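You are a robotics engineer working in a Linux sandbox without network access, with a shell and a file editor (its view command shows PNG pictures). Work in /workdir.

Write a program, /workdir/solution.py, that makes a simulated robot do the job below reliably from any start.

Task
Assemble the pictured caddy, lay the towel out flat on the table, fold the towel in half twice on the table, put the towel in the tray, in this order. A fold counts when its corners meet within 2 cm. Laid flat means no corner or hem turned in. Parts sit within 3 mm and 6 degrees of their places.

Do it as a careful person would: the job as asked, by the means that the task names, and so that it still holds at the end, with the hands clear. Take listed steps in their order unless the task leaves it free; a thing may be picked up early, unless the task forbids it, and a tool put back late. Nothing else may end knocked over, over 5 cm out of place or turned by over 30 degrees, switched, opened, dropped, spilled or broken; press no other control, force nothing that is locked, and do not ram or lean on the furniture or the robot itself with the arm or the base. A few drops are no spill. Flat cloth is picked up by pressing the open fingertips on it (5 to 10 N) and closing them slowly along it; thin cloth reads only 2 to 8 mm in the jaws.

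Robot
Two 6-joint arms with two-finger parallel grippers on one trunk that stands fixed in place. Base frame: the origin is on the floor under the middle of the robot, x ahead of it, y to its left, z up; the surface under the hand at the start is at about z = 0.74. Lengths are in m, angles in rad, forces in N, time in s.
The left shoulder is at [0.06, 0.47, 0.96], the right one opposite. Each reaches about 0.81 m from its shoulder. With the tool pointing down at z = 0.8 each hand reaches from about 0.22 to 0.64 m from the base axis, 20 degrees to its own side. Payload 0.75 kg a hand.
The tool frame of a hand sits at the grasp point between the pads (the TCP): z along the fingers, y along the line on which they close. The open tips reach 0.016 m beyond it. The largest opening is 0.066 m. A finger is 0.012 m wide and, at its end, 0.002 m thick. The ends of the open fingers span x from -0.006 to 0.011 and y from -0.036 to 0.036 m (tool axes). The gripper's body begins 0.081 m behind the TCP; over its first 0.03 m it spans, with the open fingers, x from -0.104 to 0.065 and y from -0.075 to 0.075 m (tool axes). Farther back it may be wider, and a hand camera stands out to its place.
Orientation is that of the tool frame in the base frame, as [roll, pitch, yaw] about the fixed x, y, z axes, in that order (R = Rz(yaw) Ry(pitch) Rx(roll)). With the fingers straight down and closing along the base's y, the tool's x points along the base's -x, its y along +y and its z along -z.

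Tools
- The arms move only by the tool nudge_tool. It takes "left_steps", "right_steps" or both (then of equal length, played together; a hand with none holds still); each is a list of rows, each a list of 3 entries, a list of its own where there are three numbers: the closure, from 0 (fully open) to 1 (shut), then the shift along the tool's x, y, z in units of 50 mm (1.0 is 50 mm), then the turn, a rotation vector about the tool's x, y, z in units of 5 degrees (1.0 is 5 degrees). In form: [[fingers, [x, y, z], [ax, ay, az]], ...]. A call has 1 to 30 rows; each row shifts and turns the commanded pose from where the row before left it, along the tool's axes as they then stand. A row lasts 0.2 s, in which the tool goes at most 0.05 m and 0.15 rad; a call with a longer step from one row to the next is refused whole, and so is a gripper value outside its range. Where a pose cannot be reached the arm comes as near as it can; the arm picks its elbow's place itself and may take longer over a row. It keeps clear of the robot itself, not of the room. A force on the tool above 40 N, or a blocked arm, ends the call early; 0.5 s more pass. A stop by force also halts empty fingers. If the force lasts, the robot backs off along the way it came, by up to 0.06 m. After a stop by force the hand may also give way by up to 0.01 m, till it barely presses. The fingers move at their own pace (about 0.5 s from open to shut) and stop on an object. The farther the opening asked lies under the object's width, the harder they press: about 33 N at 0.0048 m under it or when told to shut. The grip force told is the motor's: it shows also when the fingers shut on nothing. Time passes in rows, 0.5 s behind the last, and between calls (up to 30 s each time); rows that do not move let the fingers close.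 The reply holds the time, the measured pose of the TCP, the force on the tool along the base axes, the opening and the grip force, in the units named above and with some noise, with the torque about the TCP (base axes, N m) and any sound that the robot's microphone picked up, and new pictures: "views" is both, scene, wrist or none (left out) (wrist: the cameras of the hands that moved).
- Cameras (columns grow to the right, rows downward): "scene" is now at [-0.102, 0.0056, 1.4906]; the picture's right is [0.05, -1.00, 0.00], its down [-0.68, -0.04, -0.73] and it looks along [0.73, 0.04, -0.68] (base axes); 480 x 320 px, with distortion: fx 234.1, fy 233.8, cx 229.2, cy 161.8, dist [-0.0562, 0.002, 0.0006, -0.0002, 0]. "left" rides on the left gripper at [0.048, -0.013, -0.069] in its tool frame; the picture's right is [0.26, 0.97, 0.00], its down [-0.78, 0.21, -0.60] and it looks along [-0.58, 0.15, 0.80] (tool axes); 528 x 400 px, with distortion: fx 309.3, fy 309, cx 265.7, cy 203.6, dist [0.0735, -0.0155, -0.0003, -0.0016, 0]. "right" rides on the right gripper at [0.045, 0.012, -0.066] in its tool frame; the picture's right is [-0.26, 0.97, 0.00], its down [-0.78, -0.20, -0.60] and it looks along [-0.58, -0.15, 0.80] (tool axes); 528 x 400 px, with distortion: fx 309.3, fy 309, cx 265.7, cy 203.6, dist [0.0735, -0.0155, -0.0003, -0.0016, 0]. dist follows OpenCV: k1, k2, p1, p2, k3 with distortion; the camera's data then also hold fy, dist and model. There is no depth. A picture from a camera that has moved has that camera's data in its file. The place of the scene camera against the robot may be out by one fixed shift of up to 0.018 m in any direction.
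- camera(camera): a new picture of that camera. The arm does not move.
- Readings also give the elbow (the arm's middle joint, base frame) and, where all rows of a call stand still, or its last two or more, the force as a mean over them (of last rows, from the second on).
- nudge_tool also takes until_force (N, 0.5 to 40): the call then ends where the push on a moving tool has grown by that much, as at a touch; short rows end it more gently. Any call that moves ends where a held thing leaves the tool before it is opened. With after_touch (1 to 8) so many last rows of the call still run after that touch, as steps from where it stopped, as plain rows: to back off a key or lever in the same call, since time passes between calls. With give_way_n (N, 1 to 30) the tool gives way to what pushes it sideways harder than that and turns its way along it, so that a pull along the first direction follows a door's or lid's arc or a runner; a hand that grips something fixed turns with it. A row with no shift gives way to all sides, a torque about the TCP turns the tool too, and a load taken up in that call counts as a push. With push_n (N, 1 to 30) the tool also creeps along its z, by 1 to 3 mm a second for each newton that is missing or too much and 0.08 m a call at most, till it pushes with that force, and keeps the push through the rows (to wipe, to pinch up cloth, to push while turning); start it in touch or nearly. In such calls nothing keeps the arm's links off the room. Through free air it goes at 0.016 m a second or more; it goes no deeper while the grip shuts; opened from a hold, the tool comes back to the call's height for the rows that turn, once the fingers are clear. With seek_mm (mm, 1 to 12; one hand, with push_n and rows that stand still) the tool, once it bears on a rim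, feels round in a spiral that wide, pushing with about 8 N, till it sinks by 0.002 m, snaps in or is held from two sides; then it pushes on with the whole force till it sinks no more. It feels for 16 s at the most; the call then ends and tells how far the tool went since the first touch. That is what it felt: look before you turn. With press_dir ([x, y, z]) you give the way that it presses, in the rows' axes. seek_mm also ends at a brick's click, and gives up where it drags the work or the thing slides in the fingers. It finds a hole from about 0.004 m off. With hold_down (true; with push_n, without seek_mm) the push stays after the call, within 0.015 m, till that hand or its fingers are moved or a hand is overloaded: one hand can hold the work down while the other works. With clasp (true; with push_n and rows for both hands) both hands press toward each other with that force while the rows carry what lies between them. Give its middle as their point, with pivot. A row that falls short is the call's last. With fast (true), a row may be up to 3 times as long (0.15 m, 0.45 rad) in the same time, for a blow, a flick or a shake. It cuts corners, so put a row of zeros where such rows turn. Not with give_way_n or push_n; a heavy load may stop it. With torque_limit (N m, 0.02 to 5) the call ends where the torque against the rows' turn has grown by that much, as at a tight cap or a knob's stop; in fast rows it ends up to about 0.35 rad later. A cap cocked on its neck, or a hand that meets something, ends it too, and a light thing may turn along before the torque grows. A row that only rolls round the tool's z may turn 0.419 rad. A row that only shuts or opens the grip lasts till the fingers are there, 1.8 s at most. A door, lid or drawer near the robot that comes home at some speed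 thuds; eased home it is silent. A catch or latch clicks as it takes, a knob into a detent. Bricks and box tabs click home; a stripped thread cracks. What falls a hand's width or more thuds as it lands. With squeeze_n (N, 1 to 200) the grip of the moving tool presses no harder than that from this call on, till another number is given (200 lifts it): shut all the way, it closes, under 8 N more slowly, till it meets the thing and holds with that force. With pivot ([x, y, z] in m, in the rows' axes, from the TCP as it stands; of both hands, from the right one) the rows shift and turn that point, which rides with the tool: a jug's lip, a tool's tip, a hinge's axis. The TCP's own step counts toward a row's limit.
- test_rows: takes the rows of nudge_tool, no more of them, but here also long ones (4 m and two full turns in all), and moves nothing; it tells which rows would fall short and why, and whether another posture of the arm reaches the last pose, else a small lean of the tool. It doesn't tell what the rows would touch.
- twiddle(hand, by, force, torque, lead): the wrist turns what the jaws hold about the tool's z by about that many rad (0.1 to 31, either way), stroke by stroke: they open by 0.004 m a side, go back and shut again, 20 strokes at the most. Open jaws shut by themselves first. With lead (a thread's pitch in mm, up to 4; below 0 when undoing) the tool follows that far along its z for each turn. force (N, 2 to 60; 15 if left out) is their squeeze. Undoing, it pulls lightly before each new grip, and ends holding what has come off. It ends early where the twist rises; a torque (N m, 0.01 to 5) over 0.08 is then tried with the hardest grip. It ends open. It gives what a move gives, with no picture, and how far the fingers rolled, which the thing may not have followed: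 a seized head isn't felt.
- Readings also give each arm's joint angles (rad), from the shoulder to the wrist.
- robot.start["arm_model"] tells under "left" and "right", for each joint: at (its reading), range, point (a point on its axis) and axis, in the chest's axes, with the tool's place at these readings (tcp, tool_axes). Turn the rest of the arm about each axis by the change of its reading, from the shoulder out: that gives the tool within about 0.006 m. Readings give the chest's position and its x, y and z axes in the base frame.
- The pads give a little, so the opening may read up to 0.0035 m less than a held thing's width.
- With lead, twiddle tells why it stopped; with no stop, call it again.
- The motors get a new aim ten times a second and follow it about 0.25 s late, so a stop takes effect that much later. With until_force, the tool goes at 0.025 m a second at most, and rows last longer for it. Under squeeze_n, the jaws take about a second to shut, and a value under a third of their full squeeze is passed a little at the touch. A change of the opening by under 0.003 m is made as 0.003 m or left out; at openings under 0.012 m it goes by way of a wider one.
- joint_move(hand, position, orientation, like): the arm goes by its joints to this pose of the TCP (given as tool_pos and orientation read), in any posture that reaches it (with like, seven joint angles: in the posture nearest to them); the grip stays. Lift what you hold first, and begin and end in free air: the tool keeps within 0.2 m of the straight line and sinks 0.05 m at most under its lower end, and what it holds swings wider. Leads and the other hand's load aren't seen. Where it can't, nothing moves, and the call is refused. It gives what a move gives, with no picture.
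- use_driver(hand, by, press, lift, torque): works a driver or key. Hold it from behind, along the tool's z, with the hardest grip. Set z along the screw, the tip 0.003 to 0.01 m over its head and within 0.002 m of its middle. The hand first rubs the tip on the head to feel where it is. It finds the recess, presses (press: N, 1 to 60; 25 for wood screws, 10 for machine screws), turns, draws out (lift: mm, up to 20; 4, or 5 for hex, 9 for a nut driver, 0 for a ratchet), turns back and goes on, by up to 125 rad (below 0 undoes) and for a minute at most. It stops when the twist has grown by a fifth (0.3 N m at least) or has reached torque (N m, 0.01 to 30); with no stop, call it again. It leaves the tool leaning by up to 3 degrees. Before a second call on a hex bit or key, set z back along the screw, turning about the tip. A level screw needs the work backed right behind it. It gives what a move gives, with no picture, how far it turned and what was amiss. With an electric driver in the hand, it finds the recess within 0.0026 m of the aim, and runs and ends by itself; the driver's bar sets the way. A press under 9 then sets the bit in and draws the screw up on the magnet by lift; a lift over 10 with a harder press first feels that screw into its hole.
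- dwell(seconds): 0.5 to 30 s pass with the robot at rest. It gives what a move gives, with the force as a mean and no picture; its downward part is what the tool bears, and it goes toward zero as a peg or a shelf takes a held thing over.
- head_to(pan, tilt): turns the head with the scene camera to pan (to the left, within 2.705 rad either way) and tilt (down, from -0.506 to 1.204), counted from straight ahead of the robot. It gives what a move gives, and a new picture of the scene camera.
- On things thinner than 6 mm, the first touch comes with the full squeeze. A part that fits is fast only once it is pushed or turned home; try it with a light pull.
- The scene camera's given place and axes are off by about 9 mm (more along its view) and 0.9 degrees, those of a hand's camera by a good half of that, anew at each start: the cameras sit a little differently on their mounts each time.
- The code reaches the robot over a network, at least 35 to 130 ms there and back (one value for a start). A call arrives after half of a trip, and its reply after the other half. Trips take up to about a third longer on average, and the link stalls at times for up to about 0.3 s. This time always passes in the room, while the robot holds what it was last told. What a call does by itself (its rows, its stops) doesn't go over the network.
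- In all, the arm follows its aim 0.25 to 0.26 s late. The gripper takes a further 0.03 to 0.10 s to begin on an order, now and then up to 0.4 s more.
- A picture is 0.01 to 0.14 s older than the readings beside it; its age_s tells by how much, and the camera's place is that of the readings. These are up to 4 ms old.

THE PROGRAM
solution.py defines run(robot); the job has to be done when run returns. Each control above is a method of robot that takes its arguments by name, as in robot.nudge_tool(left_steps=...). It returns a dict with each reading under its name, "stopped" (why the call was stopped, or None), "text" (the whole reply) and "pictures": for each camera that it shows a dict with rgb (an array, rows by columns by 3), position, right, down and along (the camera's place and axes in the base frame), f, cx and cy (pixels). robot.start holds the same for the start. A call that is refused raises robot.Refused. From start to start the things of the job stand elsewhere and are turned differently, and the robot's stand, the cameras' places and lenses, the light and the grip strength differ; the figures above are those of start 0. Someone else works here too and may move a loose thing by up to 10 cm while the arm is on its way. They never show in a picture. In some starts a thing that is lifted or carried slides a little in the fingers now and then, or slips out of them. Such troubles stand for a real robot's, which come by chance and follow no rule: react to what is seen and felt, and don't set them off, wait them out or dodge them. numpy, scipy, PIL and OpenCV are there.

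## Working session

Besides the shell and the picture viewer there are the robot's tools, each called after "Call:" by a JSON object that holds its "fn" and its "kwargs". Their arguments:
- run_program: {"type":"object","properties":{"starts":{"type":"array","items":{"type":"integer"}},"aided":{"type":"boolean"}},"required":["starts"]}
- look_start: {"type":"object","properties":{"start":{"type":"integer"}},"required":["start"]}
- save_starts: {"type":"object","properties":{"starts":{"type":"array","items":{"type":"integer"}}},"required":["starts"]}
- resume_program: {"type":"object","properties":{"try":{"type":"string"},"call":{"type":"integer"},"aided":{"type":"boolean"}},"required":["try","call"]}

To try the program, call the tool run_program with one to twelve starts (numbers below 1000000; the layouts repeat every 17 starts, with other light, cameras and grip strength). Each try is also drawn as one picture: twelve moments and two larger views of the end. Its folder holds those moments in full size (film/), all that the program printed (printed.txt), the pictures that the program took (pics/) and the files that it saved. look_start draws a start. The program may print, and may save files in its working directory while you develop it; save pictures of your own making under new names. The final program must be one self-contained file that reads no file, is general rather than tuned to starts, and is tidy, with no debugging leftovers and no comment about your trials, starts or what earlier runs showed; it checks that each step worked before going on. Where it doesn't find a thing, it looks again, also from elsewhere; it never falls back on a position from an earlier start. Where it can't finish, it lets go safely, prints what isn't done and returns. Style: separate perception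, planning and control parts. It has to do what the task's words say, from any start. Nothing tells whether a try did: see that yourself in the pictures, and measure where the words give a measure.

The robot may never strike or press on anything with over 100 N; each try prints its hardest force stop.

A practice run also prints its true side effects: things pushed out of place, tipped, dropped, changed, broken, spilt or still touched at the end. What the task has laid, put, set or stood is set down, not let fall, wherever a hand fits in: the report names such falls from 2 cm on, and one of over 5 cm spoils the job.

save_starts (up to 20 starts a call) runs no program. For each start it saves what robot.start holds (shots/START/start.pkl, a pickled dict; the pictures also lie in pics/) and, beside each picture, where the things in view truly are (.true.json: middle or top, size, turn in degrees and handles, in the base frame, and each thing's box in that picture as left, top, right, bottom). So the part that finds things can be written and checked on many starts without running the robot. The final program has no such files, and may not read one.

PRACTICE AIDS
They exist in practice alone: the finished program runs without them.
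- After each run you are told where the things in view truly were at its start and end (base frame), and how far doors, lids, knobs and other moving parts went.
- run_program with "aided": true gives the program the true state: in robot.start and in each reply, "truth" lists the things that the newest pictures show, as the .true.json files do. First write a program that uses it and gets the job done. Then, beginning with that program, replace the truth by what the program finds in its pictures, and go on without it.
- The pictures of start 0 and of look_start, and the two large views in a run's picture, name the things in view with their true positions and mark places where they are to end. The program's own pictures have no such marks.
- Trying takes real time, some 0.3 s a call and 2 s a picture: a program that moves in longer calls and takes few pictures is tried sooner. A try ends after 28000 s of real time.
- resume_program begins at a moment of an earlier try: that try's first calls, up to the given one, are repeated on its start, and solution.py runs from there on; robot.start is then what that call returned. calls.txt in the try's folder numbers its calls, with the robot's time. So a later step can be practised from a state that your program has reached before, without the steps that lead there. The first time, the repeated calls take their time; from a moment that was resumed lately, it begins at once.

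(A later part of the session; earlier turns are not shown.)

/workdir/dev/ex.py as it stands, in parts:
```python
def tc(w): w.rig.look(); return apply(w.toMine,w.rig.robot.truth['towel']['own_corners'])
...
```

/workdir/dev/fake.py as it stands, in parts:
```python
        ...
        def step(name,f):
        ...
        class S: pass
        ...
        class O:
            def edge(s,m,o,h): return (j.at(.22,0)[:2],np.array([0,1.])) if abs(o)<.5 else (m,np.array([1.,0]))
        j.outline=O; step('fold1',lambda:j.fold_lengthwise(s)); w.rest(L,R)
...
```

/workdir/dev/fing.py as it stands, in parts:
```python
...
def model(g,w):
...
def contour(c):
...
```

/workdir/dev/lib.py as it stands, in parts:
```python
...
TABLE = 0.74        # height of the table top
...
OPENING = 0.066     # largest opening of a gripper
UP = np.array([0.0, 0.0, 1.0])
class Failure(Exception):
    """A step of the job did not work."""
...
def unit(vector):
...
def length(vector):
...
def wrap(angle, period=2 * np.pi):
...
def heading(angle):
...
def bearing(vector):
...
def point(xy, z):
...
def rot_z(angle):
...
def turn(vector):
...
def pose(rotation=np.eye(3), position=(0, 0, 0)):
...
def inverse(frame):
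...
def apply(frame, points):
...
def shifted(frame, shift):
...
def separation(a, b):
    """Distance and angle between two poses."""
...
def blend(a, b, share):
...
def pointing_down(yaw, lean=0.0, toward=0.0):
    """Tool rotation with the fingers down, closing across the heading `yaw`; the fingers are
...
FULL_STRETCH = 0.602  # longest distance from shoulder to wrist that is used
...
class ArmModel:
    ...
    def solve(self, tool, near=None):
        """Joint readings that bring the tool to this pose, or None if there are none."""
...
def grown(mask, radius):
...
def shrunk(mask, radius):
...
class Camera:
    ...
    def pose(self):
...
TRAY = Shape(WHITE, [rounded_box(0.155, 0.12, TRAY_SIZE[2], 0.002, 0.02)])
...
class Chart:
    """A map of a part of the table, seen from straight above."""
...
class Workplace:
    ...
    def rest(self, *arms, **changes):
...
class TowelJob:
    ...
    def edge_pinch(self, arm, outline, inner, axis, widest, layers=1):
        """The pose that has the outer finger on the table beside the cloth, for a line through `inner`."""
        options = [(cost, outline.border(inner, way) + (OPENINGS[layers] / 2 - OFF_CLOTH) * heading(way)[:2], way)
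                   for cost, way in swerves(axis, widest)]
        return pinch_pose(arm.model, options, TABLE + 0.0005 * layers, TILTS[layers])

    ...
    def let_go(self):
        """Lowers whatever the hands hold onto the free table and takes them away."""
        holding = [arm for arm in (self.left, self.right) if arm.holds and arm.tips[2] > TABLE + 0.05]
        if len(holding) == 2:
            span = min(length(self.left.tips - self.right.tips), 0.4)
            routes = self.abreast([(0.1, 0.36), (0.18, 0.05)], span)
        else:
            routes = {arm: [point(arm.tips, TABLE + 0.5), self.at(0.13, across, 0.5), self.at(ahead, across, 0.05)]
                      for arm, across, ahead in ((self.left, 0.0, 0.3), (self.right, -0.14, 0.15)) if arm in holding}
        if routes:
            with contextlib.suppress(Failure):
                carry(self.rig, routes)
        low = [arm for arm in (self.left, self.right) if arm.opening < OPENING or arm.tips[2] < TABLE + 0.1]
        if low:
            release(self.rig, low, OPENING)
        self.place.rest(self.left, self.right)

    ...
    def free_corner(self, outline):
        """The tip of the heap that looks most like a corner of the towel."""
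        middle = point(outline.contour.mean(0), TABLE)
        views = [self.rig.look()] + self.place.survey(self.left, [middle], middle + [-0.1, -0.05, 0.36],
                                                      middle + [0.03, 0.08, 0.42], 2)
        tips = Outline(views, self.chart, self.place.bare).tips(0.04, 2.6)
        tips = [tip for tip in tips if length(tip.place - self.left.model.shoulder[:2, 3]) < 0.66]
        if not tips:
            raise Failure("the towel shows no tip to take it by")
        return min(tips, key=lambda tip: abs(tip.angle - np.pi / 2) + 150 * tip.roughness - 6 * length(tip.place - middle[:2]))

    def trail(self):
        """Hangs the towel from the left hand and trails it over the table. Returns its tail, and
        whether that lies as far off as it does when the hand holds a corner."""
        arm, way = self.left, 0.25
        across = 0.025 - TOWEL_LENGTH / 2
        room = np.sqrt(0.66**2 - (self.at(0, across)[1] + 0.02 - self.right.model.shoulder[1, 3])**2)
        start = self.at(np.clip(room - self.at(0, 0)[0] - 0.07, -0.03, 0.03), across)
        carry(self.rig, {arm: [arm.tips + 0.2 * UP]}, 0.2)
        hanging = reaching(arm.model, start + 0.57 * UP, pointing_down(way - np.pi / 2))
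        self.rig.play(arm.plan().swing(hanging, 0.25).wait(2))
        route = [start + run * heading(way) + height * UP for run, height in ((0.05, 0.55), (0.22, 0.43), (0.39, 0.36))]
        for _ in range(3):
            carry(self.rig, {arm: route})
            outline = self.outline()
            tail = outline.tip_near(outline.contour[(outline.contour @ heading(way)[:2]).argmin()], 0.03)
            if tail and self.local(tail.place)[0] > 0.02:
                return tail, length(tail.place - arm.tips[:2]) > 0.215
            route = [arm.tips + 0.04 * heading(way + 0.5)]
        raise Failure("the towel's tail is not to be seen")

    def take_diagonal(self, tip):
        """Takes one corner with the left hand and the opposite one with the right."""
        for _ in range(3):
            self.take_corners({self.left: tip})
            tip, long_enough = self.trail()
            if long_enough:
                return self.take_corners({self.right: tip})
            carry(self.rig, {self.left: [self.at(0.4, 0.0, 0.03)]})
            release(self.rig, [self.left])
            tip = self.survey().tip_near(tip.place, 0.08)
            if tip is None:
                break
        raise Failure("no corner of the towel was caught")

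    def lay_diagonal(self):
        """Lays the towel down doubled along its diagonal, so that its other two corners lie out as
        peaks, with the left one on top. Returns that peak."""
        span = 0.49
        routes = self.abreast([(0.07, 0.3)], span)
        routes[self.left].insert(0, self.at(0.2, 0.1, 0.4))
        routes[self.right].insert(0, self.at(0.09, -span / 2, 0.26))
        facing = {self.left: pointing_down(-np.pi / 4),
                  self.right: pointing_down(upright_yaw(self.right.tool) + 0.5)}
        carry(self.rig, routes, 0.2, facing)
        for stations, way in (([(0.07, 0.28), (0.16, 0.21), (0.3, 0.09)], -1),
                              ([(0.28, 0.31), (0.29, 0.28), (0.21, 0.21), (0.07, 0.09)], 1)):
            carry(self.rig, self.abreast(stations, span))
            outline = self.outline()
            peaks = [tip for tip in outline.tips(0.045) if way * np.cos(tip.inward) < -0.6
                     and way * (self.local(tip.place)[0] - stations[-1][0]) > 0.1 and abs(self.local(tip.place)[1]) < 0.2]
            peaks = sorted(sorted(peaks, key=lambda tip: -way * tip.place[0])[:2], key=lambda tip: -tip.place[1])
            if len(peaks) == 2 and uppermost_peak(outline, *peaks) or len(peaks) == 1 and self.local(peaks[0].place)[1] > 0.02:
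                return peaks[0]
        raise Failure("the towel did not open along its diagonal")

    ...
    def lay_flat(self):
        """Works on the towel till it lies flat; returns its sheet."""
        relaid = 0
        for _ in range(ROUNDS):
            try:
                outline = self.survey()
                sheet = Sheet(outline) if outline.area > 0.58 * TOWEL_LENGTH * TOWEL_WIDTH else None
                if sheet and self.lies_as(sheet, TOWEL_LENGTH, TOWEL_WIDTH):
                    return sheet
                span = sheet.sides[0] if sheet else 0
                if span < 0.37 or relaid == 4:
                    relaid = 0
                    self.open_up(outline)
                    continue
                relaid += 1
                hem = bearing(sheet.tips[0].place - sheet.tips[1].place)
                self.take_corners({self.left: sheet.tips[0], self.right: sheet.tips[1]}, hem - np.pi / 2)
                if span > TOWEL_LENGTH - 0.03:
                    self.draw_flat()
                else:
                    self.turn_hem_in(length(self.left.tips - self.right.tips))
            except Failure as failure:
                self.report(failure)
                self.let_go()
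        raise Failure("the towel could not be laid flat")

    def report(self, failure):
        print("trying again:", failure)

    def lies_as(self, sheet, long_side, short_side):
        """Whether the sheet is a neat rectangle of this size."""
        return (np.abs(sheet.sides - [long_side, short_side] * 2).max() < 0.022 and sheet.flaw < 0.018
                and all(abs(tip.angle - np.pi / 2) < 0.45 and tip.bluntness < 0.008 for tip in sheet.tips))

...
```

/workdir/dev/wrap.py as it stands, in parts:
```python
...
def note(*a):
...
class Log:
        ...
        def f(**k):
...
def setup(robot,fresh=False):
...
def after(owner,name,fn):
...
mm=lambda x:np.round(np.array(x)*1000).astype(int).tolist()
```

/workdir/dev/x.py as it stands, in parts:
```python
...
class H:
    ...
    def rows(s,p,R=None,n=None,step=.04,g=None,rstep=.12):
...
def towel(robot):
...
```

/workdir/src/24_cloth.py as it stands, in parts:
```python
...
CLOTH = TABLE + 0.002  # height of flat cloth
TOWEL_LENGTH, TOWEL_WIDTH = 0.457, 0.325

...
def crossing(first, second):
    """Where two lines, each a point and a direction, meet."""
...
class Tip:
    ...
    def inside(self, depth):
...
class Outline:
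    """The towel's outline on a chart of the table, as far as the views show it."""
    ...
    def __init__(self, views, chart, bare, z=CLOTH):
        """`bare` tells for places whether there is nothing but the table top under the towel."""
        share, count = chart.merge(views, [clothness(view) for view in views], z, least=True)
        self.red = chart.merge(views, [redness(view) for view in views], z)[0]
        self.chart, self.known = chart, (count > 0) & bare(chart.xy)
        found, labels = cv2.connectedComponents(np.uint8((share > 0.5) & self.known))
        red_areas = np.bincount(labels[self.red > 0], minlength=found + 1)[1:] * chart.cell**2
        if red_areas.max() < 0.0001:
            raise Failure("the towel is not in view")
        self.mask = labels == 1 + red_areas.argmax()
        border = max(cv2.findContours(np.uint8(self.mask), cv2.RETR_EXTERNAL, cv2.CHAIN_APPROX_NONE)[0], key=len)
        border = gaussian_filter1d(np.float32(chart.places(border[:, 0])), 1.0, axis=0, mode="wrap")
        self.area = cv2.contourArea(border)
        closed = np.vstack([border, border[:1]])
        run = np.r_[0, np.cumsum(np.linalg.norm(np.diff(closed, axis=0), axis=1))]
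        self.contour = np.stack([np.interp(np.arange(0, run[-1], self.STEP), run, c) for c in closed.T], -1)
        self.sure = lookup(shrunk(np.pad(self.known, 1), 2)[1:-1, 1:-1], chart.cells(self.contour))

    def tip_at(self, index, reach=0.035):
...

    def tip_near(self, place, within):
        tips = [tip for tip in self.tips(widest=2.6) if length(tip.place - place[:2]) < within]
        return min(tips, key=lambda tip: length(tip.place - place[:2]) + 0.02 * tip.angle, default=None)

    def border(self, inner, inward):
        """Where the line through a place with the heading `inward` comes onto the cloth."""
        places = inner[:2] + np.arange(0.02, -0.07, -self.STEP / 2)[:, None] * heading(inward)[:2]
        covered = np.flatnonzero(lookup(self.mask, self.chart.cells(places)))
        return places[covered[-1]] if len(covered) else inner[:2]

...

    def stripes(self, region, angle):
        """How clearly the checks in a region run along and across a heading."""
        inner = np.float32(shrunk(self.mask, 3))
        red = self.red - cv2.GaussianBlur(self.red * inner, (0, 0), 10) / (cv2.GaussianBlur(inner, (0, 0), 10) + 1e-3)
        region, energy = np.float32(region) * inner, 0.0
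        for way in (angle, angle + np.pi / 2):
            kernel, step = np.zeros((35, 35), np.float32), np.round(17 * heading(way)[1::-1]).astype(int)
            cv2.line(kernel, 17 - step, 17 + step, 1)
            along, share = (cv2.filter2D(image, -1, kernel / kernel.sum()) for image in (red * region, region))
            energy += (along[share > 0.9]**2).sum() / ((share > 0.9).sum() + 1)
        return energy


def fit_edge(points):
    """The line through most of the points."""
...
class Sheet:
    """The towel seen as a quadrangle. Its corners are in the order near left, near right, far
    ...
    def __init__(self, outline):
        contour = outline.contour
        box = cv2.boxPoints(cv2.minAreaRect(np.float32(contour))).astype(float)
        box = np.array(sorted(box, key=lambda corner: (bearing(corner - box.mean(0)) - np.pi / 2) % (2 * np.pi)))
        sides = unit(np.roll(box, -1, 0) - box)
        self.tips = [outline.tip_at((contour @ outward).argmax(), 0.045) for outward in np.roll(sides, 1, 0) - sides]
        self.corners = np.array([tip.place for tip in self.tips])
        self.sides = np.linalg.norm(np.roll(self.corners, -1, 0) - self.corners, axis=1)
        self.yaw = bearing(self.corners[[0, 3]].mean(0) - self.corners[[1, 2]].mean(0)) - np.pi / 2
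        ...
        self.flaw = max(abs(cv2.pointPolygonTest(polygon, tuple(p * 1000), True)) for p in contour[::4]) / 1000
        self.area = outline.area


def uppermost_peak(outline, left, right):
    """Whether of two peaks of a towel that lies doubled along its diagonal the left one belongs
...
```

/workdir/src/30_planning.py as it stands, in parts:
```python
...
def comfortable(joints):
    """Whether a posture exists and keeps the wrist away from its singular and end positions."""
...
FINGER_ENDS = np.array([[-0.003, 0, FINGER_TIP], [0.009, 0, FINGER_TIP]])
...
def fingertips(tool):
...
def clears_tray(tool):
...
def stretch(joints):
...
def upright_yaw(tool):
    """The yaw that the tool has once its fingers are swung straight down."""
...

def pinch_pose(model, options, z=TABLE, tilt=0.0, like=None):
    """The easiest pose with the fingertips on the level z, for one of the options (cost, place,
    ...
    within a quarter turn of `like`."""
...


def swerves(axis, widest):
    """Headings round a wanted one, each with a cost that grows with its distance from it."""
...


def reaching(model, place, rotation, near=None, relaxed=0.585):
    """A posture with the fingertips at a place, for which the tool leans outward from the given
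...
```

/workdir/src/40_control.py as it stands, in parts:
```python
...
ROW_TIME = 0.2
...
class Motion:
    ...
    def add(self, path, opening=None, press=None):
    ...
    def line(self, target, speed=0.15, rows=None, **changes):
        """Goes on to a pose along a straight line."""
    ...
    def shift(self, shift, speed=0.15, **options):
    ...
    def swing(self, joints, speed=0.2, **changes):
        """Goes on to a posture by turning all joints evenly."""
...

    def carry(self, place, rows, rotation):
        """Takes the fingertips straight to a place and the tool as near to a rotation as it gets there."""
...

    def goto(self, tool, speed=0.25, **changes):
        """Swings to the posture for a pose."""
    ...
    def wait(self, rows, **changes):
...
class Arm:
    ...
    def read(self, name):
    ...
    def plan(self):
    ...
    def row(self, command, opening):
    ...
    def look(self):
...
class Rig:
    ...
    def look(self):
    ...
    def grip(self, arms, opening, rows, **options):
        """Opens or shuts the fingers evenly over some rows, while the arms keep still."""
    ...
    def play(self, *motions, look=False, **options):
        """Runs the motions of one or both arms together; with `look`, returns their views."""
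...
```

View /workdir/view/a.png

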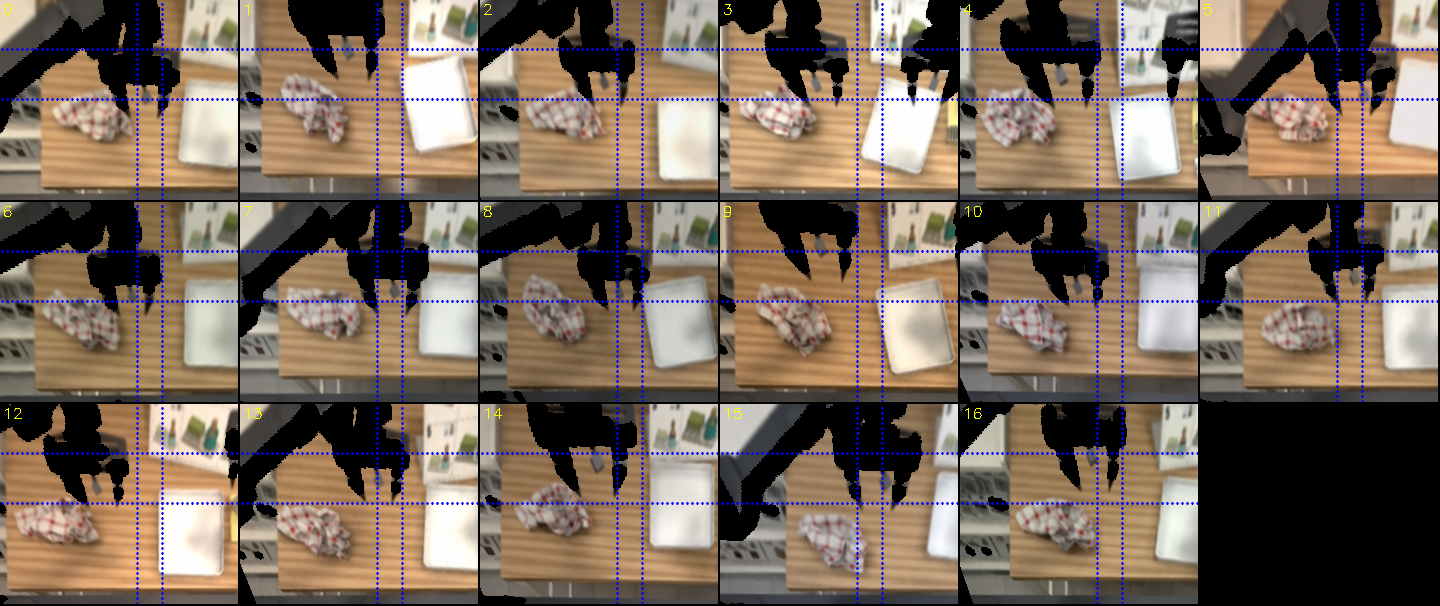

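```bash
cd /workdir; cp -r src dev/src_020; python - <<'E'
import re
def sub(p,a,b,cnt=1):
    s=open(p).read(); assert a in s,(p,a); open(p,'w').write(s.replace(a,b,cnt))
p='src/24_cloth.py'
sub(p,"TOWEL_LENGTH, TOWEL_WIDTH = 0.457, 0.325","TOWEL_LENGTH, TOWEL_WIDTH = 0.468, 0.33")
sub(p,'''        found, labels = cv2.connectedComponents(np.uint8((share > 0.5) & self.known))
''','''        red = grown(shrunk(self.red > 0, 1), round(0.04 / chart.cell))
        cloth = np.where(self.known, red, shrunk(red, round(0.036 / chart.cell))) & (share > 0.5)
        found, labels = cv2.connectedComponents(np.uint8(cloth))
''')
s=open(p).read()
a=s.index("    def tip_near("); b=s.index("    def border(")
s=s[:a]+'''    def tip_toward(self, outward, near=None, within=0.06):
        """The point of the outline that lies farthest along a heading, of those near a place."""
        usable = np.ones(len(self.contour), bool)
        if near is not None:
            usable = self.sure & (np.linalg.norm(self.contour - near[:2], axis=1) < within)
        if not usable.any():
            raise Failure("the towel is not where it was seen")
        return self.tip_at(np.where(usable, self.contour @ heading(outward)[:2], -np.inf).argmax(), 0.04)

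'''+s[b:]
a=s.index("    def edge("); b=s.index("    def stripes(")
s=s[:a]+'''    def edge(self, middle, outward, half_length, within=0.035):
        """The straight edge that faces `outward` and passes near `middle`, fitted over
        `half_length` to either side."""
        ahead, across = heading(outward)[:2], heading(outward + np.pi / 2)[:2]
        offsets = self.contour - middle[:2]
        close, points = np.abs(offsets @ ahead) < within, []
        for station in np.arange(-half_length, half_length, 0.003):
            column = np.flatnonzero(close & (np.abs(offsets @ across - station) < 0.0015))
            if len(column) and self.sure[index := column[(offsets[column] @ ahead).argmax()]]:
                points.append(self.contour[index])
        if len(points) < 8:
            raise Failure("an edge of the towel is hidden")
        return fit_edge(np.array(points))

    def corner(self, near, outward, sideways):
        """Where the two edges that face these headings would meet if the corner lay quite flat."""
        first, second = heading(outward)[:2], heading(sideways)[:2]
        tip = self.tip_toward(bearing(first + second), near).place
        edges = self.edge(tip - 0.05 * second, outward, 0.03), self.edge(tip - 0.045 * first, sideways, 0.025)
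        corner = crossing(*edges)
        return corner if length(corner - tip) < 0.025 else tip

'''+s[b:]
s=s.replace("[outline.tip_at((contour @ outward).argmax(), 0.045) for outward in np.roll(sides, 1, 0) - sides]","[outline.tip_toward(bearing(outward)) for outward in np.roll(sides, 1, 0) - sides]")
s=s.replace("        self.area = outline.area\n","        self.outline = outline\n")
open(p,'w').write(s)

p='src/30_planning.py'
s=open(p).read()
a=s.index("def pinch_pose("); b=s.index("def swerves(")
s=s[:a]+'''def pinch_pose(model, options, z=TABLE, tilt=0.0, like=None, least_lean=-0.75):
    """The easiest pose with the fingertips on the level z, for one of the options (cost, place,
    heading from the outer to the inner finger). `tilt` lowers the outer finger; the yaw stays
    within a quarter turn of `like`."""
    found = []
    for cost, place, axis in options:
        for yaw, lean in itertools.product((axis + np.pi / 2, axis - np.pi / 2), np.arange(least_lean, 0.81, 0.05)):
            if like is not None and abs(wrap(yaw - like)) > np.pi / 2:
                continue
            tool = standing(place, z, turn(-tilt * heading(axis + np.pi / 2)) @ pointing_down(yaw, lean, yaw))
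            joints = model.solve(tool)
            if comfortable(joints) and comfortable(model.solve(shifted(tool, 0.04 * UP))) and clears_tray(tool):
                found.append((cost + abs(lean) + 0.15 * abs(joints[5]) + 12 * max(0, stretch(joints) - 0.57), tool))
    if not found:
        raise Failure(f"the place {options[0][1][:2].round(2)} is out of reach")
    return min(found, key=lambda entry: entry[0])[1]


def standing(place, z, rotation):
    """The tool pose that has the fingertips over a place and their lowest end on the level z."""
    ends = FINGER_ENDS @ rotation.T
    return pose(rotation, point(place[:2] - ends.mean(0)[:2], z - ends[:, 2].min()))


def backed_off(model, tool, distance):
    """A posture from which the hand's camera sees the place of the fingertips of a pose."""
    for back in (distance, 0.75 * distance, 0.5 * distance):
        joints = model.solve(tool @ pose(position=(back / 6, 0, -back)))
        if comfortable(joints):
            return joints
    return model.solve(shifted(tool, 0.04 * UP))


'''+s[b:]
open(p,'w').write(s)
E
cat > src/42_cloth.py <<'E'
# ======================================================================================
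# Control: handling cloth
# ======================================================================================

PINCH_FORCE = 7.0
FRICTION_READING = 4.5  # what the joints' friction adds to the reading of a downward push


def press_down(rig, poses, opening, force=PINCH_FORCE):
    """Sets the fingers of some arms down at their poses, till each bears on the table with a force."""
    motions = []
    for arm, tool in poses.items():
        motion = arm.plan().line(shifted(tool, 0.025 * UP), opening=opening).line(shifted(tool, 0.002 * UP), 0.04)
        motions.append(motion.wait(1, press=force + 3).wait(1))
    for _ in range(4):
        rig.play(*motions)
        missing = {motion.arm: force + FRICTION_READING - motion.arm.read("mean force")[2] for motion in motions}
        motions = [arm.plan().wait(1, press=arm.press + 0.7 * lack).wait(1) for arm, lack in missing.items() if lack > 1.5]
        if not motions:
            return


def pinch(rig, poses, opening):
    """Presses the open fingers of some arms on the cloth, shuts them slowly and eases off."""
    press_down(rig, poses, opening)
    rig.grip(list(poses), 0.0, 5)
    try:
        rig.play(*[arm.plan().wait(1, press=0).shift(0.012 * UP, 0.06) for arm in poses])
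    except Stopped:
        rig.play(*[arm.plan().line(shifted(tool, 0.012 * UP)) for arm, tool in poses.items()])


def carry(rig, routes, speed=0.15, rotations=None, rows=None, **options):
    """Takes the fingertips of some arms through their routes' places, in step. `rotations` lists
    for an arm the tool's rotation at each place, and `rows` the length of each leg. Fails if cloth
    is lost on the way."""
    motions, holding = [arm.plan() for arm in routes], [arm for arm in routes if arm.holds]
    for leg, places in enumerate(zip(*routes.values())):
        wanted = [rotations[arm][leg] if rotations else pointing_down(upright_yaw(arm.tool)) for arm in routes]
        seconds = max(max(length(place - fingertips(motion.tool)) / speed, motion.turn_to(place, rotation) / 0.7)
                      for motion, place, rotation in zip(motions, places, wanted))
        for motion, place, rotation in zip(motions, places, wanted):
            motion.carry(place, rows[leg] if rows else int(seconds / ROW_TIME) + 1, rotation)
    views = rig.play(*motions, **options)
    if not all(arm.holds for arm in holding):
        raise Failure("the towel slipped out of the fingers")
    return views


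def release(rig, arms, opening=0.03):
    """Opens the fingers and draws them up."""
    rig.grip(arms, opening, 1)
    carry(rig, {arm: [arm.tips + 0.06 * UP] for arm in arms}, rotations={arm: [arm.tool[:3, :3]] for arm in arms})


def drag(rig, paths):
    """Slides cloth over what it lies on, with the shut fingers of some arms pressed on it.
    The paths list a tool pose for each row."""
    rig.play(*[arm.plan().goto(shifted(path[0], 0.05 * UP), opening=0.0) for arm, path in paths.items()])
    press_down(rig, {arm: path[0] for arm, path in paths.items()}, 0.0, 4.0)
    motions = [arm.plan() for arm in paths]
    for motion, path in zip(motions, paths.values()):
        level = motion.tool[2, 3] - path[0][2, 3]
        for tool in path[1:]:
            motion.line(shifted(tool, level * UP), rows=1)
    rig.play(*[motion.wait(1, press=0) for motion in motions])
    carry(rig, {arm: [arm.tips + 0.06 * UP] for arm in paths}, rotations={arm: [arm.tool[:3, :3]] for arm in paths})
    rig.grip(list(paths), OPENING, 1)
E
python - <<'E'
def sub(p,a,b,cnt=1):
    s=open(p).read(); assert a in s,(p,a); open(p,'w').write(s.replace(a,b,cnt))
p='/workdir/src/40_control.py'
s=open(p).read()
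a=s.index("    def carry(self"); b=s.index("    def goto(")
s=s[:a]+'''    def reach(self, place, rotation, near=None, **options):
        joints = reaching(self.arm.model, place, rotation, near, **options)
        if joints is None:
            raise Failure(f"the {self.arm.side} arm cannot reach {place.round(2)}")
        return joints

    def turn_to(self, place, rotation):
        """The angle through which the tool turns on its way to a place."""
        return separation(self.tool, self.arm.model.tool(self.reach(place, rotation)))[1]

    def carry(self, place, rows, rotation):
        """Takes the fingertips straight to a place and the tool as near to a rotation as it gets there."""
        start, end, path = self.tool, self.arm.model.tool(self.reach(place, rotation)), [self.steps[-1][0]]
        for share in np.linspace(0, 1, rows + 1)[1:]:
            between = fingertips(start) + share * (place - fingertips(start))
            path.append(self.reach(between, blend(start, end, share)[:3, :3], path[-1], relaxed=FULL_STRETCH))
        return self.add(path[1:])

'''+s[b:]
open(p,'w').write(s)
E
cat > src/32_lane.py <<'E'
# ======================================================================================
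# Planning: where on the table the towel is worked on
# ======================================================================================

class Lane:
    """The free table left of the tray. Its frame lies on the table's near edge and on the lane's
    right border; places in it are given as (ahead, across, height)."""

    def __init__(self, near_edge, left_edge, tray):
        corner = crossing((near_edge.place[:2], near_edge.pose()[:2, 1]), (left_edge.place[:2], left_edge.pose()[:2, 1]))
        table = pose(rot_z(near_edge.yaw - np.pi), point(corner, TABLE))
        free = -apply(inverse(table) @ tray.pose(), TRAY.solids[0])[:, 1].max()
        self.width = min(free - 0.035, max(0.49, corner[1] - 0.02))
        self.frame = table @ pose(position=(0, -self.width, 0))
        self.yaw = bearing(self.frame[:3, 0])
        self.chart = Chart((corner[0] - 0.04, corner[1] - 0.95), (corner[0] + 0.7, corner[1] + 0.04), 0.002)

    def at(self, ahead, across, height=0.0):
        return apply(self.frame, [ahead, across, height])

    def local(self, place):
        return apply(inverse(self.frame), point(place, TABLE))[:2]


def abreast(side, yaw, span):
    """The rotation of a hand that holds one end of a hem, which is `span` long and lies across the
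    heading `yaw`: the camera faces outward, and the hand leans away from the other if they are close."""
    own = yaw + (-np.pi / 2 if side == "left" else np.pi / 2)
    return pointing_down(own, apart(span), own)


def apart(span):
    """How far each hand leans outward if their fingers are this near to each other."""
    return float(np.clip(5 * (0.27 - span), 0, 0.5))
E
cat > src/54_towel.py <<'E'
# ======================================================================================
# The task: the towel
# ======================================================================================

ROUNDS = 12
OFF_CLOTH = 0.006   # how far beyond an edge the outer finger is set down
INSET = 0.017       # how far from its end a hem is pinched
IN_FINGERS = 0.02   # about so much of an edge stands up between the fingers
TILTS = {1: 0.025, 2: 0.11, 4: 0.17}    # by layers: the tilt that brings the outer finger to the table
OPENINGS = {1: 0.04, 2: 0.046, 4: 0.05}
HANG = TOWEL_LENGTH - IN_FINGERS


class TowelHands:
    """The ways in which the two hands look at the towel, take it, carry it and let it go."""

    def __init__(self, place):
        self.place, self.rig = place, place.rig
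        self.arms = self.left, self.right = place.rig.left, place.rig.right
        self.lane = Lane(place.near_edge, place.left_edge, place.tray)

    @property
    def span(self):
        return length(self.left.tips - self.right.tips)

    def outline(self):
        return Outline([self.rig.look()], self.lane.chart, self.place.bare)

    def survey(self):
        self.place.rest(*self.arms)
        return self.outline()

    def close_up(self, view, place):
        return Outline([view], Chart(place - 0.12, place + 0.12, 0.001), self.place.bare)

    def look_closely(self, poses):
        """Outlines that some hands see from just behind their poses."""
        motions = [arm.plan().swing(backed_off(arm.model, tool, 0.12), 0.25, opening=OPENING) for arm, tool in poses.items()]
        return [self.close_up(view, fingertips(tool)) for view, tool in zip(self.rig.play(*motions, look=True), poses.values())]

    def edge_pinch(self, arm, outline, inner, axis, widest, layers=1, **limits):
        """The pose that has the outer finger on the table beside the cloth, for a line through `inner`."""
        options = [(cost, outline.border(inner, way) + (OPENINGS[layers] / 2 - OFF_CLOTH) * heading(way)[:2], way)
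                   for cost, way in swerves(axis, widest)]
        return pinch_pose(arm.model, options, TABLE + 0.0005 * layers, TILTS[layers], **limits)

    def take_tip(self, arm, tip, outline):
        """Pinches up a tip of the towel."""
        for _ in range(3):
            outline, = self.look_closely({arm: self.edge_pinch(arm, outline, tip.inside(0.024), tip.inward, 1.5)})
            tip = outline.tip_toward(tip.inward + np.pi, tip.place, 0.05)
            pinch(self.rig, {arm: self.edge_pinch(arm, outline, tip.inside(0.024), tip.inward, 1.5)}, OPENINGS[1])
            if arm.holds:
                return
        raise Failure("a tip of the towel could not be pinched up")

    def take_side(self, outline, corners, layers=1):
        """Pinches up the near side of the towel at its left and right corner. Returns where these lay."""
        yaw = bearing(corners[0] - corners[1]) - np.pi / 2
        inward = {self.left: yaw - np.pi / 2, self.right: yaw + np.pi / 2}
        corners, outlines = dict(zip(self.arms, corners)), dict.fromkeys(self.arms, outline)
        lean = apart(length(corners[self.left] - corners[self.right]) - 2 * INSET)

        def grasp(arm):
            inner = corners[arm] + INSET * (heading(yaw) + heading(inward[arm]))[:2]
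            return self.edge_pinch(arm, outlines[arm], inner, yaw, 0.6, layers, like=inward[arm], least_lean=lean)

        for _ in range(3):
            arms = [arm for arm in self.arms if not arm.holds]
            outlines.update(zip(arms, self.look_closely({arm: grasp(arm) for arm in arms})))
            for arm in arms:
                corners[arm] = outlines[arm].corner(corners[arm], yaw + np.pi, inward[arm] + np.pi)
            pinch(self.rig, {arm: grasp(arm) for arm in arms}, OPENINGS[layers])
            if self.left.holds and self.right.holds:
                return np.array(list(corners.values()))
        raise Failure("a side of the towel could not be pinched up")

    def along(self, stations, middle, span):
        """Places for both hands at stations (ahead, height) of the lane."""
        return [[self.lane.at(ahead, middle + side * span / 2, height) for side in (1, -1)] for ahead, height in stations]

    def carry_both(self, pairs, speed=0.15, landing=False, **options):
        """Carries a hem through pairs of places for the left and the right hand. For a landing,
        the fingertips end level."""
        routes, rotations = dict(zip(self.arms, zip(*pairs))), {}
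        for arm in self.arms:
            rotations[arm] = [abreast(arm.side, bearing(a - b) - np.pi / 2, length(a - b)) for a, b in pairs]
            if landing:
                yaw, end = upright_yaw(pose(rotations[arm][-1])), routes[arm][-1]
                ways = [(cost, end, way) for cost, way in swerves(yaw + np.pi / 2, 0.7)]
                lean = apart(length(pairs[-1][0] - pairs[-1][1]))
                rotations[arm][-1] = pinch_pose(arm.model, ways, end[2], like=yaw, least_lean=lean)[:3, :3]
        return carry(self.rig, routes, speed, rotations, **options)

    def farthest(self, across, height):
        """How far ahead in the lane the right hand gets."""
        rotation = abreast("right", self.lane.yaw, 1.0)
        for ahead in np.arange(0.34, 0.1, -0.01):
            joints = reaching(self.right.model, self.lane.at(ahead, across, height), rotation)
            if joints is not None and stretch(joints) < 0.59:
                return ahead
        raise Failure("the lane is out of the right arm's reach")

    def let_go(self):
        """Lowers whatever the hands hold onto the free table and takes them away."""
        holding = [arm for arm in self.arms if arm.holds and arm.tips[2] > TABLE + 0.05]
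        with contextlib.suppress(Failure):
            if len(holding) == 2:
                self.carry_both(self.along([(0.08, 0.4), (0.2, 0.04)], 0.2, min(self.span, 0.4)))
            elif holding:
                arm, (ahead, across) = holding[0], (0.3, 0.24) if self.left.holds else (0.15, 0.1)
                route = [point(arm.tips, TABLE + 0.45), self.lane.at(0.13, across, 0.5), self.lane.at(ahead, across, 0.04)]
                carry(self.rig, {arm: route})
        low = [arm for arm in self.arms if arm.opening < OPENING or arm.tips[2] < TABLE + 0.1]
        if low:
            release(self.rig, low, OPENING)
        self.place.rest(*self.arms)


class Spreading(TowelHands):
    """Takes the towel from a heap to lying flat, with its length along the lane."""

    def free_corner(self, outline):
        """The tip of the heap that looks most like a corner of the towel, and the outline that shows it."""
        middle = point(outline.contour.mean(0), TABLE)
        views = [self.rig.look()] + self.place.survey(self.left, [middle], middle + [-0.1, -0.05, 0.36],
                                                      middle + [0.03, 0.08, 0.42], 2)
        outline = Outline(views, self.lane.chart, self.place.bare)
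        tips = [tip for tip in outline.tips(0.04, 2.6) if length(tip.place - self.left.model.shoulder[:2, 3]) < 0.66]
        if not tips:
            raise Failure("the towel shows no tip to take it by")
        return min(tips, key=lambda tip: abs(tip.angle - np.pi / 2) + 150 * tip.roughness
                   - 6 * length(tip.place - middle[:2])), outline

    def trail(self):
        """Hangs the towel from the left hand and trails it over the table. Returns its tail, and
        the outline that shows it."""
        arm, lane, way = self.left, self.lane, 0.25
        room = np.sqrt(0.66**2 - (lane.at(0, 0.04)[1] - self.right.model.shoulder[1, 3])**2)
        start = lane.at(np.clip(room - lane.at(0, 0)[0] - 0.07, -0.03, 0.03), 0.02)
        carry(self.rig, {arm: [arm.tips + 0.2 * UP]}, 0.2)
        hanging = reaching(arm.model, start + 0.57 * UP, pointing_down(way - np.pi / 2))
        self.rig.play(arm.plan().swing(hanging, 0.25).wait(2))
        route = [start + run * heading(way) + height * UP for run, height in ((0.05, 0.55), (0.22, 0.43), (0.39, 0.36))]
        for _ in range(3):
            carry(self.rig, {arm: route})
            outline = self.outline()
            tail = outline.tip_toward(way + np.pi)
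            if lane.local(tail.place)[0] > 0.02:
                return tail, outline
            route = [arm.tips + 0.04 * heading(way + 0.5)]
        raise Failure("the towel's tail is not to be seen")

    def take_diagonal(self, tip, outline):
        """Takes one corner with the left hand and the opposite one with the right. The tail of a
        hanging towel is a corner, and it lies far off only if the hand holds one too."""
        for _ in range(3):
            self.take_tip(self.left, tip, outline)
            tip, outline = self.trail()
            if length(tip.place - self.left.tips[:2]) > 0.215:
                return self.take_tip(self.right, tip, outline)
            carry(self.rig, {self.left: [self.lane.at(0.4, 0.24, 0.03)]})
            release(self.rig, [self.left])
        raise Failure("no corner of the towel was caught")

    def lay_diagonal(self):
        """Lays the towel down doubled along its diagonal, so that its other two corners lie out as
        peaks, with the right one on top. Returns that peak, and the outline that shows it."""
        lane, middle, span = self.lane, 0.23, 0.49
        far = min(0.3, self.farthest(middle - span / 2, 0.09))
        self.carry_both([[lane.at(0.2, 0.33, 0.4), lane.at(0.09, middle - span / 2, 0.26)]], 0.2)
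        for stations, way in (([(0.02, 0.31), (0.12, 0.25), (far - 0.07, 0.17), (far, 0.09)], -1),
                              ([(far, 0.31), (0.2, 0.25), (0.12, 0.17), (0.05, 0.09)], 1)):
            self.carry_both(self.along(stations, middle, span))
            outline = self.outline()
            peaks = [tip for tip in outline.tips(0.045) if way * np.cos(tip.inward) < -0.6
                     and way * (lane.local(tip.place)[0] - stations[-1][0]) > 0.1 and abs(lane.local(tip.place)[1] - middle) < 0.2]
            peaks = sorted(sorted(peaks, key=lambda tip: -way * tip.place[0])[:2], key=lambda tip: -tip.place[1])
            if len(peaks) == 2 and not uppermost_peak(outline, *peaks):
                return peaks[1], outline
        raise Failure("the towel did not open along its diagonal")

    def turn_hem_in(self, span):
        """Lays the towel, held by a short hem, so that its free hem lies flat near the robot."""
        middle = TOWEL_WIDTH / 2
        far = min(0.3, self.farthest(middle - span / 2, HANG - 0.13), self.farthest(middle - span / 2, 0.04))
        self.carry_both(self.along([(0.16, 0.3), (0.08, HANG + 0.05), (0.02, HANG + 0.04)], middle, span), 0.2)
        self.carry_both(self.along([(0.1, HANG - 0.015), (0.19, HANG - 0.06), (far, HANG - 0.14), (far, 0.22),
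                                    (far - 0.05, 0.13), (far, 0.04)], middle, span))
        release(self.rig, self.arms)

    def open_up(self, outline):
        """From a heap to a towel whose near hem lies straight."""
        self.take_diagonal(*self.free_corner(outline))
        peak, outline = self.lay_diagonal()
        carry(self.rig, {self.left: [point(self.left.tips + [0, -0.03, 0], TABLE + 0.015)]})
        release(self.rig, [self.left])
        self.take_tip(self.left, peak, outline)
        self.turn_hem_in(0.275)

    def swing_out(self, span, throw=(3, 3, 1)):
        middle, height = TOWEL_WIDTH / 2, HANG + 0.04
        far = self.farthest(middle - span / 2, height)
        self.carry_both(self.along([(0.1, 0.25), (0.16, height), (far - 0.08, height)], middle, span), 0.2)
        self.carry_both(self.along([(far - 0.08, height), (0.02, height), (far, height), (far, height - 0.03),
                                    (far - 0.06, 0.3), (0.13, 0.12)], middle, span), rows=(5, *throw, 2, 3), fast=True)

    def fling_flat(self, span):
        """Swings the hanging towel out, lands its free hem far away and draws it flat toward the robot."""
        self.swing_out(span)
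        self.carry_both(self.along([(0.075, 0.035), (0.055, 0.005)], TOWEL_WIDTH / 2, span), 0.12, landing=True)
        release(self.rig, self.arms)

    def lay_flat(self):
        """Works on the towel till it lies flat; returns its sheet."""
        relaid = 0
        for _ in range(ROUNDS):
            try:
                outline = self.survey()
                if lies_as(sheet := Sheet(outline), TOWEL_WIDTH, TOWEL_LENGTH):
                    return sheet
                corners = np.array([outline.tip_toward(self.lane.yaw + side * 2.4).place for side in (1, -1)])
                hem = length(corners[0] - corners[1])
                if outline.area < 0.4 * TOWEL_LENGTH * TOWEL_WIDTH or not 0.26 < hem < 0.36 or relaid == 4:
                    relaid = 0
                    self.open_up(outline)
                    continue
                relaid += 1
                self.take_side(outline, corners)
                if hem > TOWEL_WIDTH - 0.025:
                    self.fling_flat(self.span - 0.003)
                else:
                    self.turn_hem_in(self.span)
            except Failure as failure:
                report(failure)
                self.let_go()
        raise Failure("the towel could not be laid flat")


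def report(failure):
    print("trying again:", failure)


def lies_as(sheet, across, ahead):
    """Whether the sheet is a neat rectangle of this size."""
    return (np.abs(sheet.sides - [across, ahead] * 2).max() < 0.022 and sheet.flaw < 0.018
            and all(abs(tip.angle - np.pi / 2) < 0.45 and tip.bluntness < 0.008 for tip in sheet.tips))


class Folding(TowelHands):
    """Folds the flat towel twice and puts it in the tray."""

    def far_edge(self, outline, sheet):
        """Where the sheet's far edge meets the lines of its sides."""
        edge = outline.edge(sheet.corners[2:].mean(0), sheet.yaw, sheet.sides[2] / 2 - 0.025, 0.06)
        return np.array([crossing(edge, (corner, heading(sheet.yaw)[:2])) for corner in sheet.corners[[3, 2]]])

    def fold(self, sheet, layers, crease):
        """Lays the near side on the far one, with the crease that far ahead in the lane. Lifting
        the near side draws the far one in, within reach of both arms."""
        ahead, across = heading(sheet.yaw)[:2], heading(sheet.yaw + np.pi / 2)[:2]
        half = sheet.sides[1::2].mean() / 2
        corners = self.take_side(sheet.outline, sheet.corners[:2], layers)
        self.carry_both([[point(arm.tips[:2] - 0.012 * ahead, TABLE + 0.006) for arm in self.arms]], 0.06)
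        moved = (self.far_edge(self.outline(), sheet) - self.far_edge(sheet.outline, sheet)) @ ahead
        tips = np.array([arm.tips[:2] for arm in self.arms])
        standing_up, insets = (tips - corners) @ ahead - moved, (tips - corners) @ across
        self.noted(standing_up, insets, moved)

        middle, span = self.lane.local(tips.mean(0))[1], self.span - 0.002
        middle = np.clip(middle, span / 2 + INSET, span / 2 + INSET + 0.02)
        lift = (half - IN_FINGERS - 0.02) / 0.66
        self.carry_both(self.along([(crease - 0.02, 0.4 * lift), (crease - 0.02, lift), (crease - 0.02, half - 0.04)], middle, span))
        self.rig.look()
        views = self.carry_both(self.along([(crease + half - 0.09, 0.08)], middle, span), 0.12, look=True)
        goals = self.far_corners(views, self.along([(crease + half, 0)], middle, span + 2 * INSET)[0])
        across = unit(goals[0] - goals[1])
        goals += np.outer(insets, across) - np.outer(standing_up, [across[1], -across[0]])
        self.carry_both([[point(goal - back * ahead, TABLE + height) for goal in goals]
                         for back, height in ((0.025, 0.035), (0.0, 0.004 + 0.003 * layers))], 0.1, landing=True)
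        release(self.rig, self.arms)

    def noted(self, *values):
        pass

    def far_corners(self, views, guesses):
        yaw = self.lane.yaw
        return np.array([self.close_up(view, guess).corner(guess, yaw, yaw + side * np.pi / 2)
                         for view, guess, side in zip(views, guesses, (1, -1))])

    def turn_round(self, sheet):
        """Turns the doubled towel clockwise on the table, till its crease lies on the left."""
        lane, paths = self.lane, {}
        start, end = point(sheet.corners.mean(0), TABLE), lane.at(0.21, 0.125)
        bulge = lane.at(0.2, 0.19) - (start + end) / 2
        angle = lane.yaw - np.pi / 2 - sheet.yaw
        for arm, side in zip(self.arms, (1, -1)):
            paths[arm] = []
            for share in np.linspace(0, 1, 26):
                yaw = sheet.yaw + share * angle
                place = (start + share * (end - start) + 4 * share * (1 - share) * bulge
                         + rot_z(yaw) @ [-side * 0.06, side * (0.138 + 0.002 * share), 0.004])
                tool = arm.model.tool(arm.plan().reach(place, pointing_down(yaw + 0.8 - side * np.pi / 2), relaxed=0.58))
                paths[arm].append(standing(place, place[2], tool[:3, :3]))
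        drag(self.rig, paths)

    def put_in_tray(self, sheet):
        """Lifts the folded towel by its crease and draws it over the tray's left rim, as far as
        the left arm reaches."""
        tray = self.place.tray.pose()
        self.take_side(sheet.outline, sheet.corners[:2], 4)
        span, hang = self.span - 0.002, TOWEL_WIDTH / 2 - IN_FINGERS

        def beside(y, height):
            return [apply(tray, [side * span / 2 - 0.01, y, height]) for side in (-1, 1)]

        start = np.array([point(arm.tips + [0.02, 0, 0], TABLE + hang + 0.05) for arm in self.arms])
        middle, goal = start.mean(0), np.array(beside(0.17, hang + 0.05))
        angle = wrap(bearing(goal[0] - goal[1]) - bearing(start[0] - start[1]))
        self.carry_both([start] + [(start - middle) @ rot_z(share * angle).T + middle + share * (goal.mean(0) - middle)
                                   for share in np.linspace(0.2, 1, 5)])
        rotation = abreast("left", self.place.tray.yaw + np.pi / 2, span)
        for end in np.arange(IN_FINGERS - TOWEL_WIDTH / 4, 0.08, 0.005):
            joints = reaching(self.left.model, beside(end, 0.022)[0], rotation)
            if joints is not None and stretch(joints) < 0.595:
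                break
        self.carry_both([beside(0.14, hang + 0.005), beside((0.12 + end) / 2, 0.085), beside(end + 0.02, 0.04), beside(end, 0.022)], 0.1)
        release(self.rig, self.arms, 0.022)
E
cat > dev/tw.py <<'E'
def truec(): return apply(W.toMine,W.rig.robot.truth['towel']['own_corners']) if 'towel' in W.rig.robot.truth else np.zeros((4,3))
def _pinched(r,rig,poses,op):
    rig.look(); c=truec()
    for a,T in poses.items():
        d=c-a.tips; k=np.linalg.norm(d,axis=1).argmin()
        note('  pinch #',rig.robot.n,a.side[0],'at',mm(fingertips(T)[:2]),'axis',round(np.degrees(bearing(T[:3,1]))),'lean',round(np.degrees(np.arccos(-T[2,2]))),'w',a.width,'corner',k,mm(d[k]))
after(globals(),'pinch',_pinched)
after(Sheet,'__init__',lambda r,s,o:o.area>.035 and note('  sheet',mm(s.sides),'yaw',round(np.degrees(s.yaw)),'flaw',mm(s.flaw),'blunt',mm([t.bluntness for t in s.tips]),'ang',[round(np.degrees(t.angle)) for t in s.tips],'area',round(o.area/TOWEL_LENGTH/TOWEL_WIDTH,2)))
after(globals(),'uppermost_peak',lambda r,*a:note('  left peak on top #',W.rig.robot.n,r))
after(TowelHands,'survey',lambda r,s:corners(W,'survey',False))
after(Spreading,'trail',lambda r,s:(corners(W,'trail',False),note('  tail',mm(s.lane.local(r[0].place)),'dist',mm(length(r[0].place-s.left.tips[:2])),'angle',round(np.degrees(r[0].angle)))))
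after(Spreading,'lay_diagonal',lambda r,s:corners(W,'diagonal',False))
after(Spreading,'free_corner',lambda r,s,o:note('  free',mm(r[0].place),round(np.degrees(r[0].angle)),round(r[0].roughness*1000,1)))
def report(f): note('RETRY #',W.rig.robot.n,f,'<-',' '.join(x.name for x in traceback.extract_tb(f.__traceback__) if x.name!='new'))
E
cat > dev/exp/w2.py <<'E'
ROUNDS=5
def _noted(s,*v):
    c=truec(); out=[]
    for a in s.arms:
        k=np.linalg.norm(c-a.tips,axis=1).argmin(); out.append(mm(c[k]-a.tips))
    note('  standing/insets/moved #',s.rig.robot.n,[mm(x) for x in v],'true',out,mm(c[:,:2]))
Folding.noted=_noted
_fc=Folding.far_corners
def far_corners(s,views,guesses):
    c=tc(W); lying=c[c[:,2]<TABLE+.035]; tr=np.array([lying[np.linalg.norm(lying-g,axis=1).argmin(),:2] for g in guesses])
    try: r=_fc(s,views,guesses); note('  far #',s.rig.robot.n,'err',mm(r-tr),'guess err',mm(np.array(guesses)[:,:2]-tr))
    except Failure as f: note('  far #',s.rig.robot.n,f,'guess err',mm(np.array(guesses)[:,:2]-tr))
    return tr
Folding.far_corners=far_corners
_so=Spreading.swing_out; first=[True]
def swing_out(s,span):
    for V in ([(3,3,0),(2,2,1),(2,3,1),(3,2,2),(3,3,2)] if first[0] else [])+[(3,3,1)]:
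        if V[2]==0: V=(3,2,1)
        _so(s,span,V); c=tc(W); far=c[np.argsort(c[:,0])[2:]]; far=far[np.argsort(-far[:,1])]
        note('  swing #',s.rig.robot.n,V,[mm([*s.lane.local(p),p[2]-TABLE]) for p in far],'open',s.rig.robot.truth['towel']['lies_open'])
    first[0]=False
Spreading.swing_out=swing_out
@guarded
def run(robot):
    rig,w=setup(robot); S=Spreading(w); F=Folding(w); note('lane',mm(S.lane.frame[:2,3]),'far',S.farthest(.02,HANG+.04))
    sheet=S.lay_flat(); note('FLAT')
    F.fold(sheet,1,.035); sheet=Sheet(F.survey()); note('HALF')
    F.turn_round(sheet); sheet=Sheet(F.survey()); note('TURNED')
    F.fold(sheet,2,.06); sheet=Sheet(F.survey()); note('QUARTER')
    F.put_in_tray(sheet); w.rest(rig.left,rig.right); corners(w,'tray')
E
python dev/build.py w2; cat dev/fake.py
```

```text
# kinematic dry run: a robot that reaches every command exactly, to test planning code without the simulator
from d import *
OLD=Arm.joints,Arm.width
def dry(run,call=None):
    Arm.joints,Arm.width=OLD
    rig,V,T=load(run); w=rig.w; J={a:a.joints for a in (rig.left,rig.right)}
    Arm.joints=property(lambda s:J[s]); Arm.width=property(lambda s:.002 if s.opening==0 else s.opening)
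    def play(*ms,look=False,**o):
        for m in ms:
            Q=np.array([s[0] for s in m.steps]); jump=np.abs(np.diff(Q,axis=0)).max()
            if jump>.3: print('   jump',m.arm.side,round(jump,2),(i:=np.abs(np.diff(Q,axis=0)).max(1).argmax()),len(Q),Q[i].round(2),Q[i+1].round(2),fingertips(m.arm.model.tool(Q[i])))
            J[m.arm],m.arm.opening,m.arm.press=m.steps[-1]
        rig.time+=max(len(m.steps) for m in ms)*.2+1
    def grip(arms,op,rows,**o):
        for a in arms: a.opening=op
    rig.play=play; rig.grip=grip; rig.time=0; rig.J=J
    return rig,w
if __name__=='__main__':
    import lib
    lib.bear_down=lambda *a:None
    for run in ('013_start0','013_start1','013_start3','013_start4','013_start8'):
        rig,w=dry(run); j=TowelJob(w); j.lay_out(); L,R=rig.left,rig.right; print(run)
        def take(d,axis,wd,layers=1):
            pinch(rig,{a:pinch_pose(a.model,[(c,p[:2],way) for c,way in swerves(axis[a] if isinstance(axis,dict) else axis,wd)],TABLE,TILTS[layers]) for a,p in d.items()},.04) if not [rig.play(a.plan().goto(pinch_pose(a.model,[(c,p[:2],way) for c,way in swerves(axis,wd)])@pose(position=(.02,0,-.12)))) for a,p in d.items()] is None else 0
        def step(name,f):
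            try: f(); print('  ',name,'ok',round(rig.time))
            except Failure as e: print('  ',name,'FAIL',e)
            except StopIteration: print('  ',name,'ok',round(rig.time))
        def halt(): raise StopIteration
        j.outline=halt; w.rest(L,R)
        step('A',lambda:take({L:j.at(.28,.2)},-1.6,1.5)); step('trail',j.trail); step('C',lambda:take({R:j.at(.12,-.17)},.25,1.5)); step('diag',j.lay_diagonal)
        step('diag2',lambda:carry(rig,j.abreast([(0.28, 0.31), (0.29, 0.28), (0.21, 0.21), (0.07, 0.09)],.49))); step('diag3',lambda:carry(rig,j.abreast([(0.07, 0.28), (0.16, 0.21), (0.3, 0.09)],.49)))
        step('rel',lambda:release(rig,[L])); step('B',lambda:take({L:j.at(.1,.08)},-.1,1.5)); step('hem',lambda:j.turn_hem_in(.4)); w.rest(L,R)
        step('N',lambda:take({L:j.at(.1,.21),R:j.at(.1,-.21)},0,.6)); step('flat',j.draw_flat); print('    near',j.local(L.tips).round(3)); w.rest(L,R)
        class S: pass
        s=S(); s.yaw=0; s.corners=np.array([j.at(*p)[:2] for p in ((.03,.228),(.03,-.228),(.35,-.228),(.35,.228))]); s.tips=[0,0]
        j.take_corners=lambda t,ax:take({L:j.at(.045,.21),R:j.at(.045,-.21)},0,.6)
        class O:
            def edge(s,m,o,h): return (j.at(.22,0)[:2],np.array([0,1.])) if abs(o)<.5 else (m,np.array([1.,0]))
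        j.outline=O; step('fold1',lambda:j.fold_lengthwise(s)); w.rest(L,R)
        s.corners=np.array([j.at(*p)[:2] for p in ((.055,.228),(.055,-.228),(.22,-.228),(.22,.228))])
        j.take_end=lambda a,p,ax,n:take({a:p+.014*heading(ax)[:2]},ax,.5,n)
        step('fold2',lambda:j.fold_across(s)); w.rest(L,R); step('tray',lambda:j.put_in_tray(s))
```

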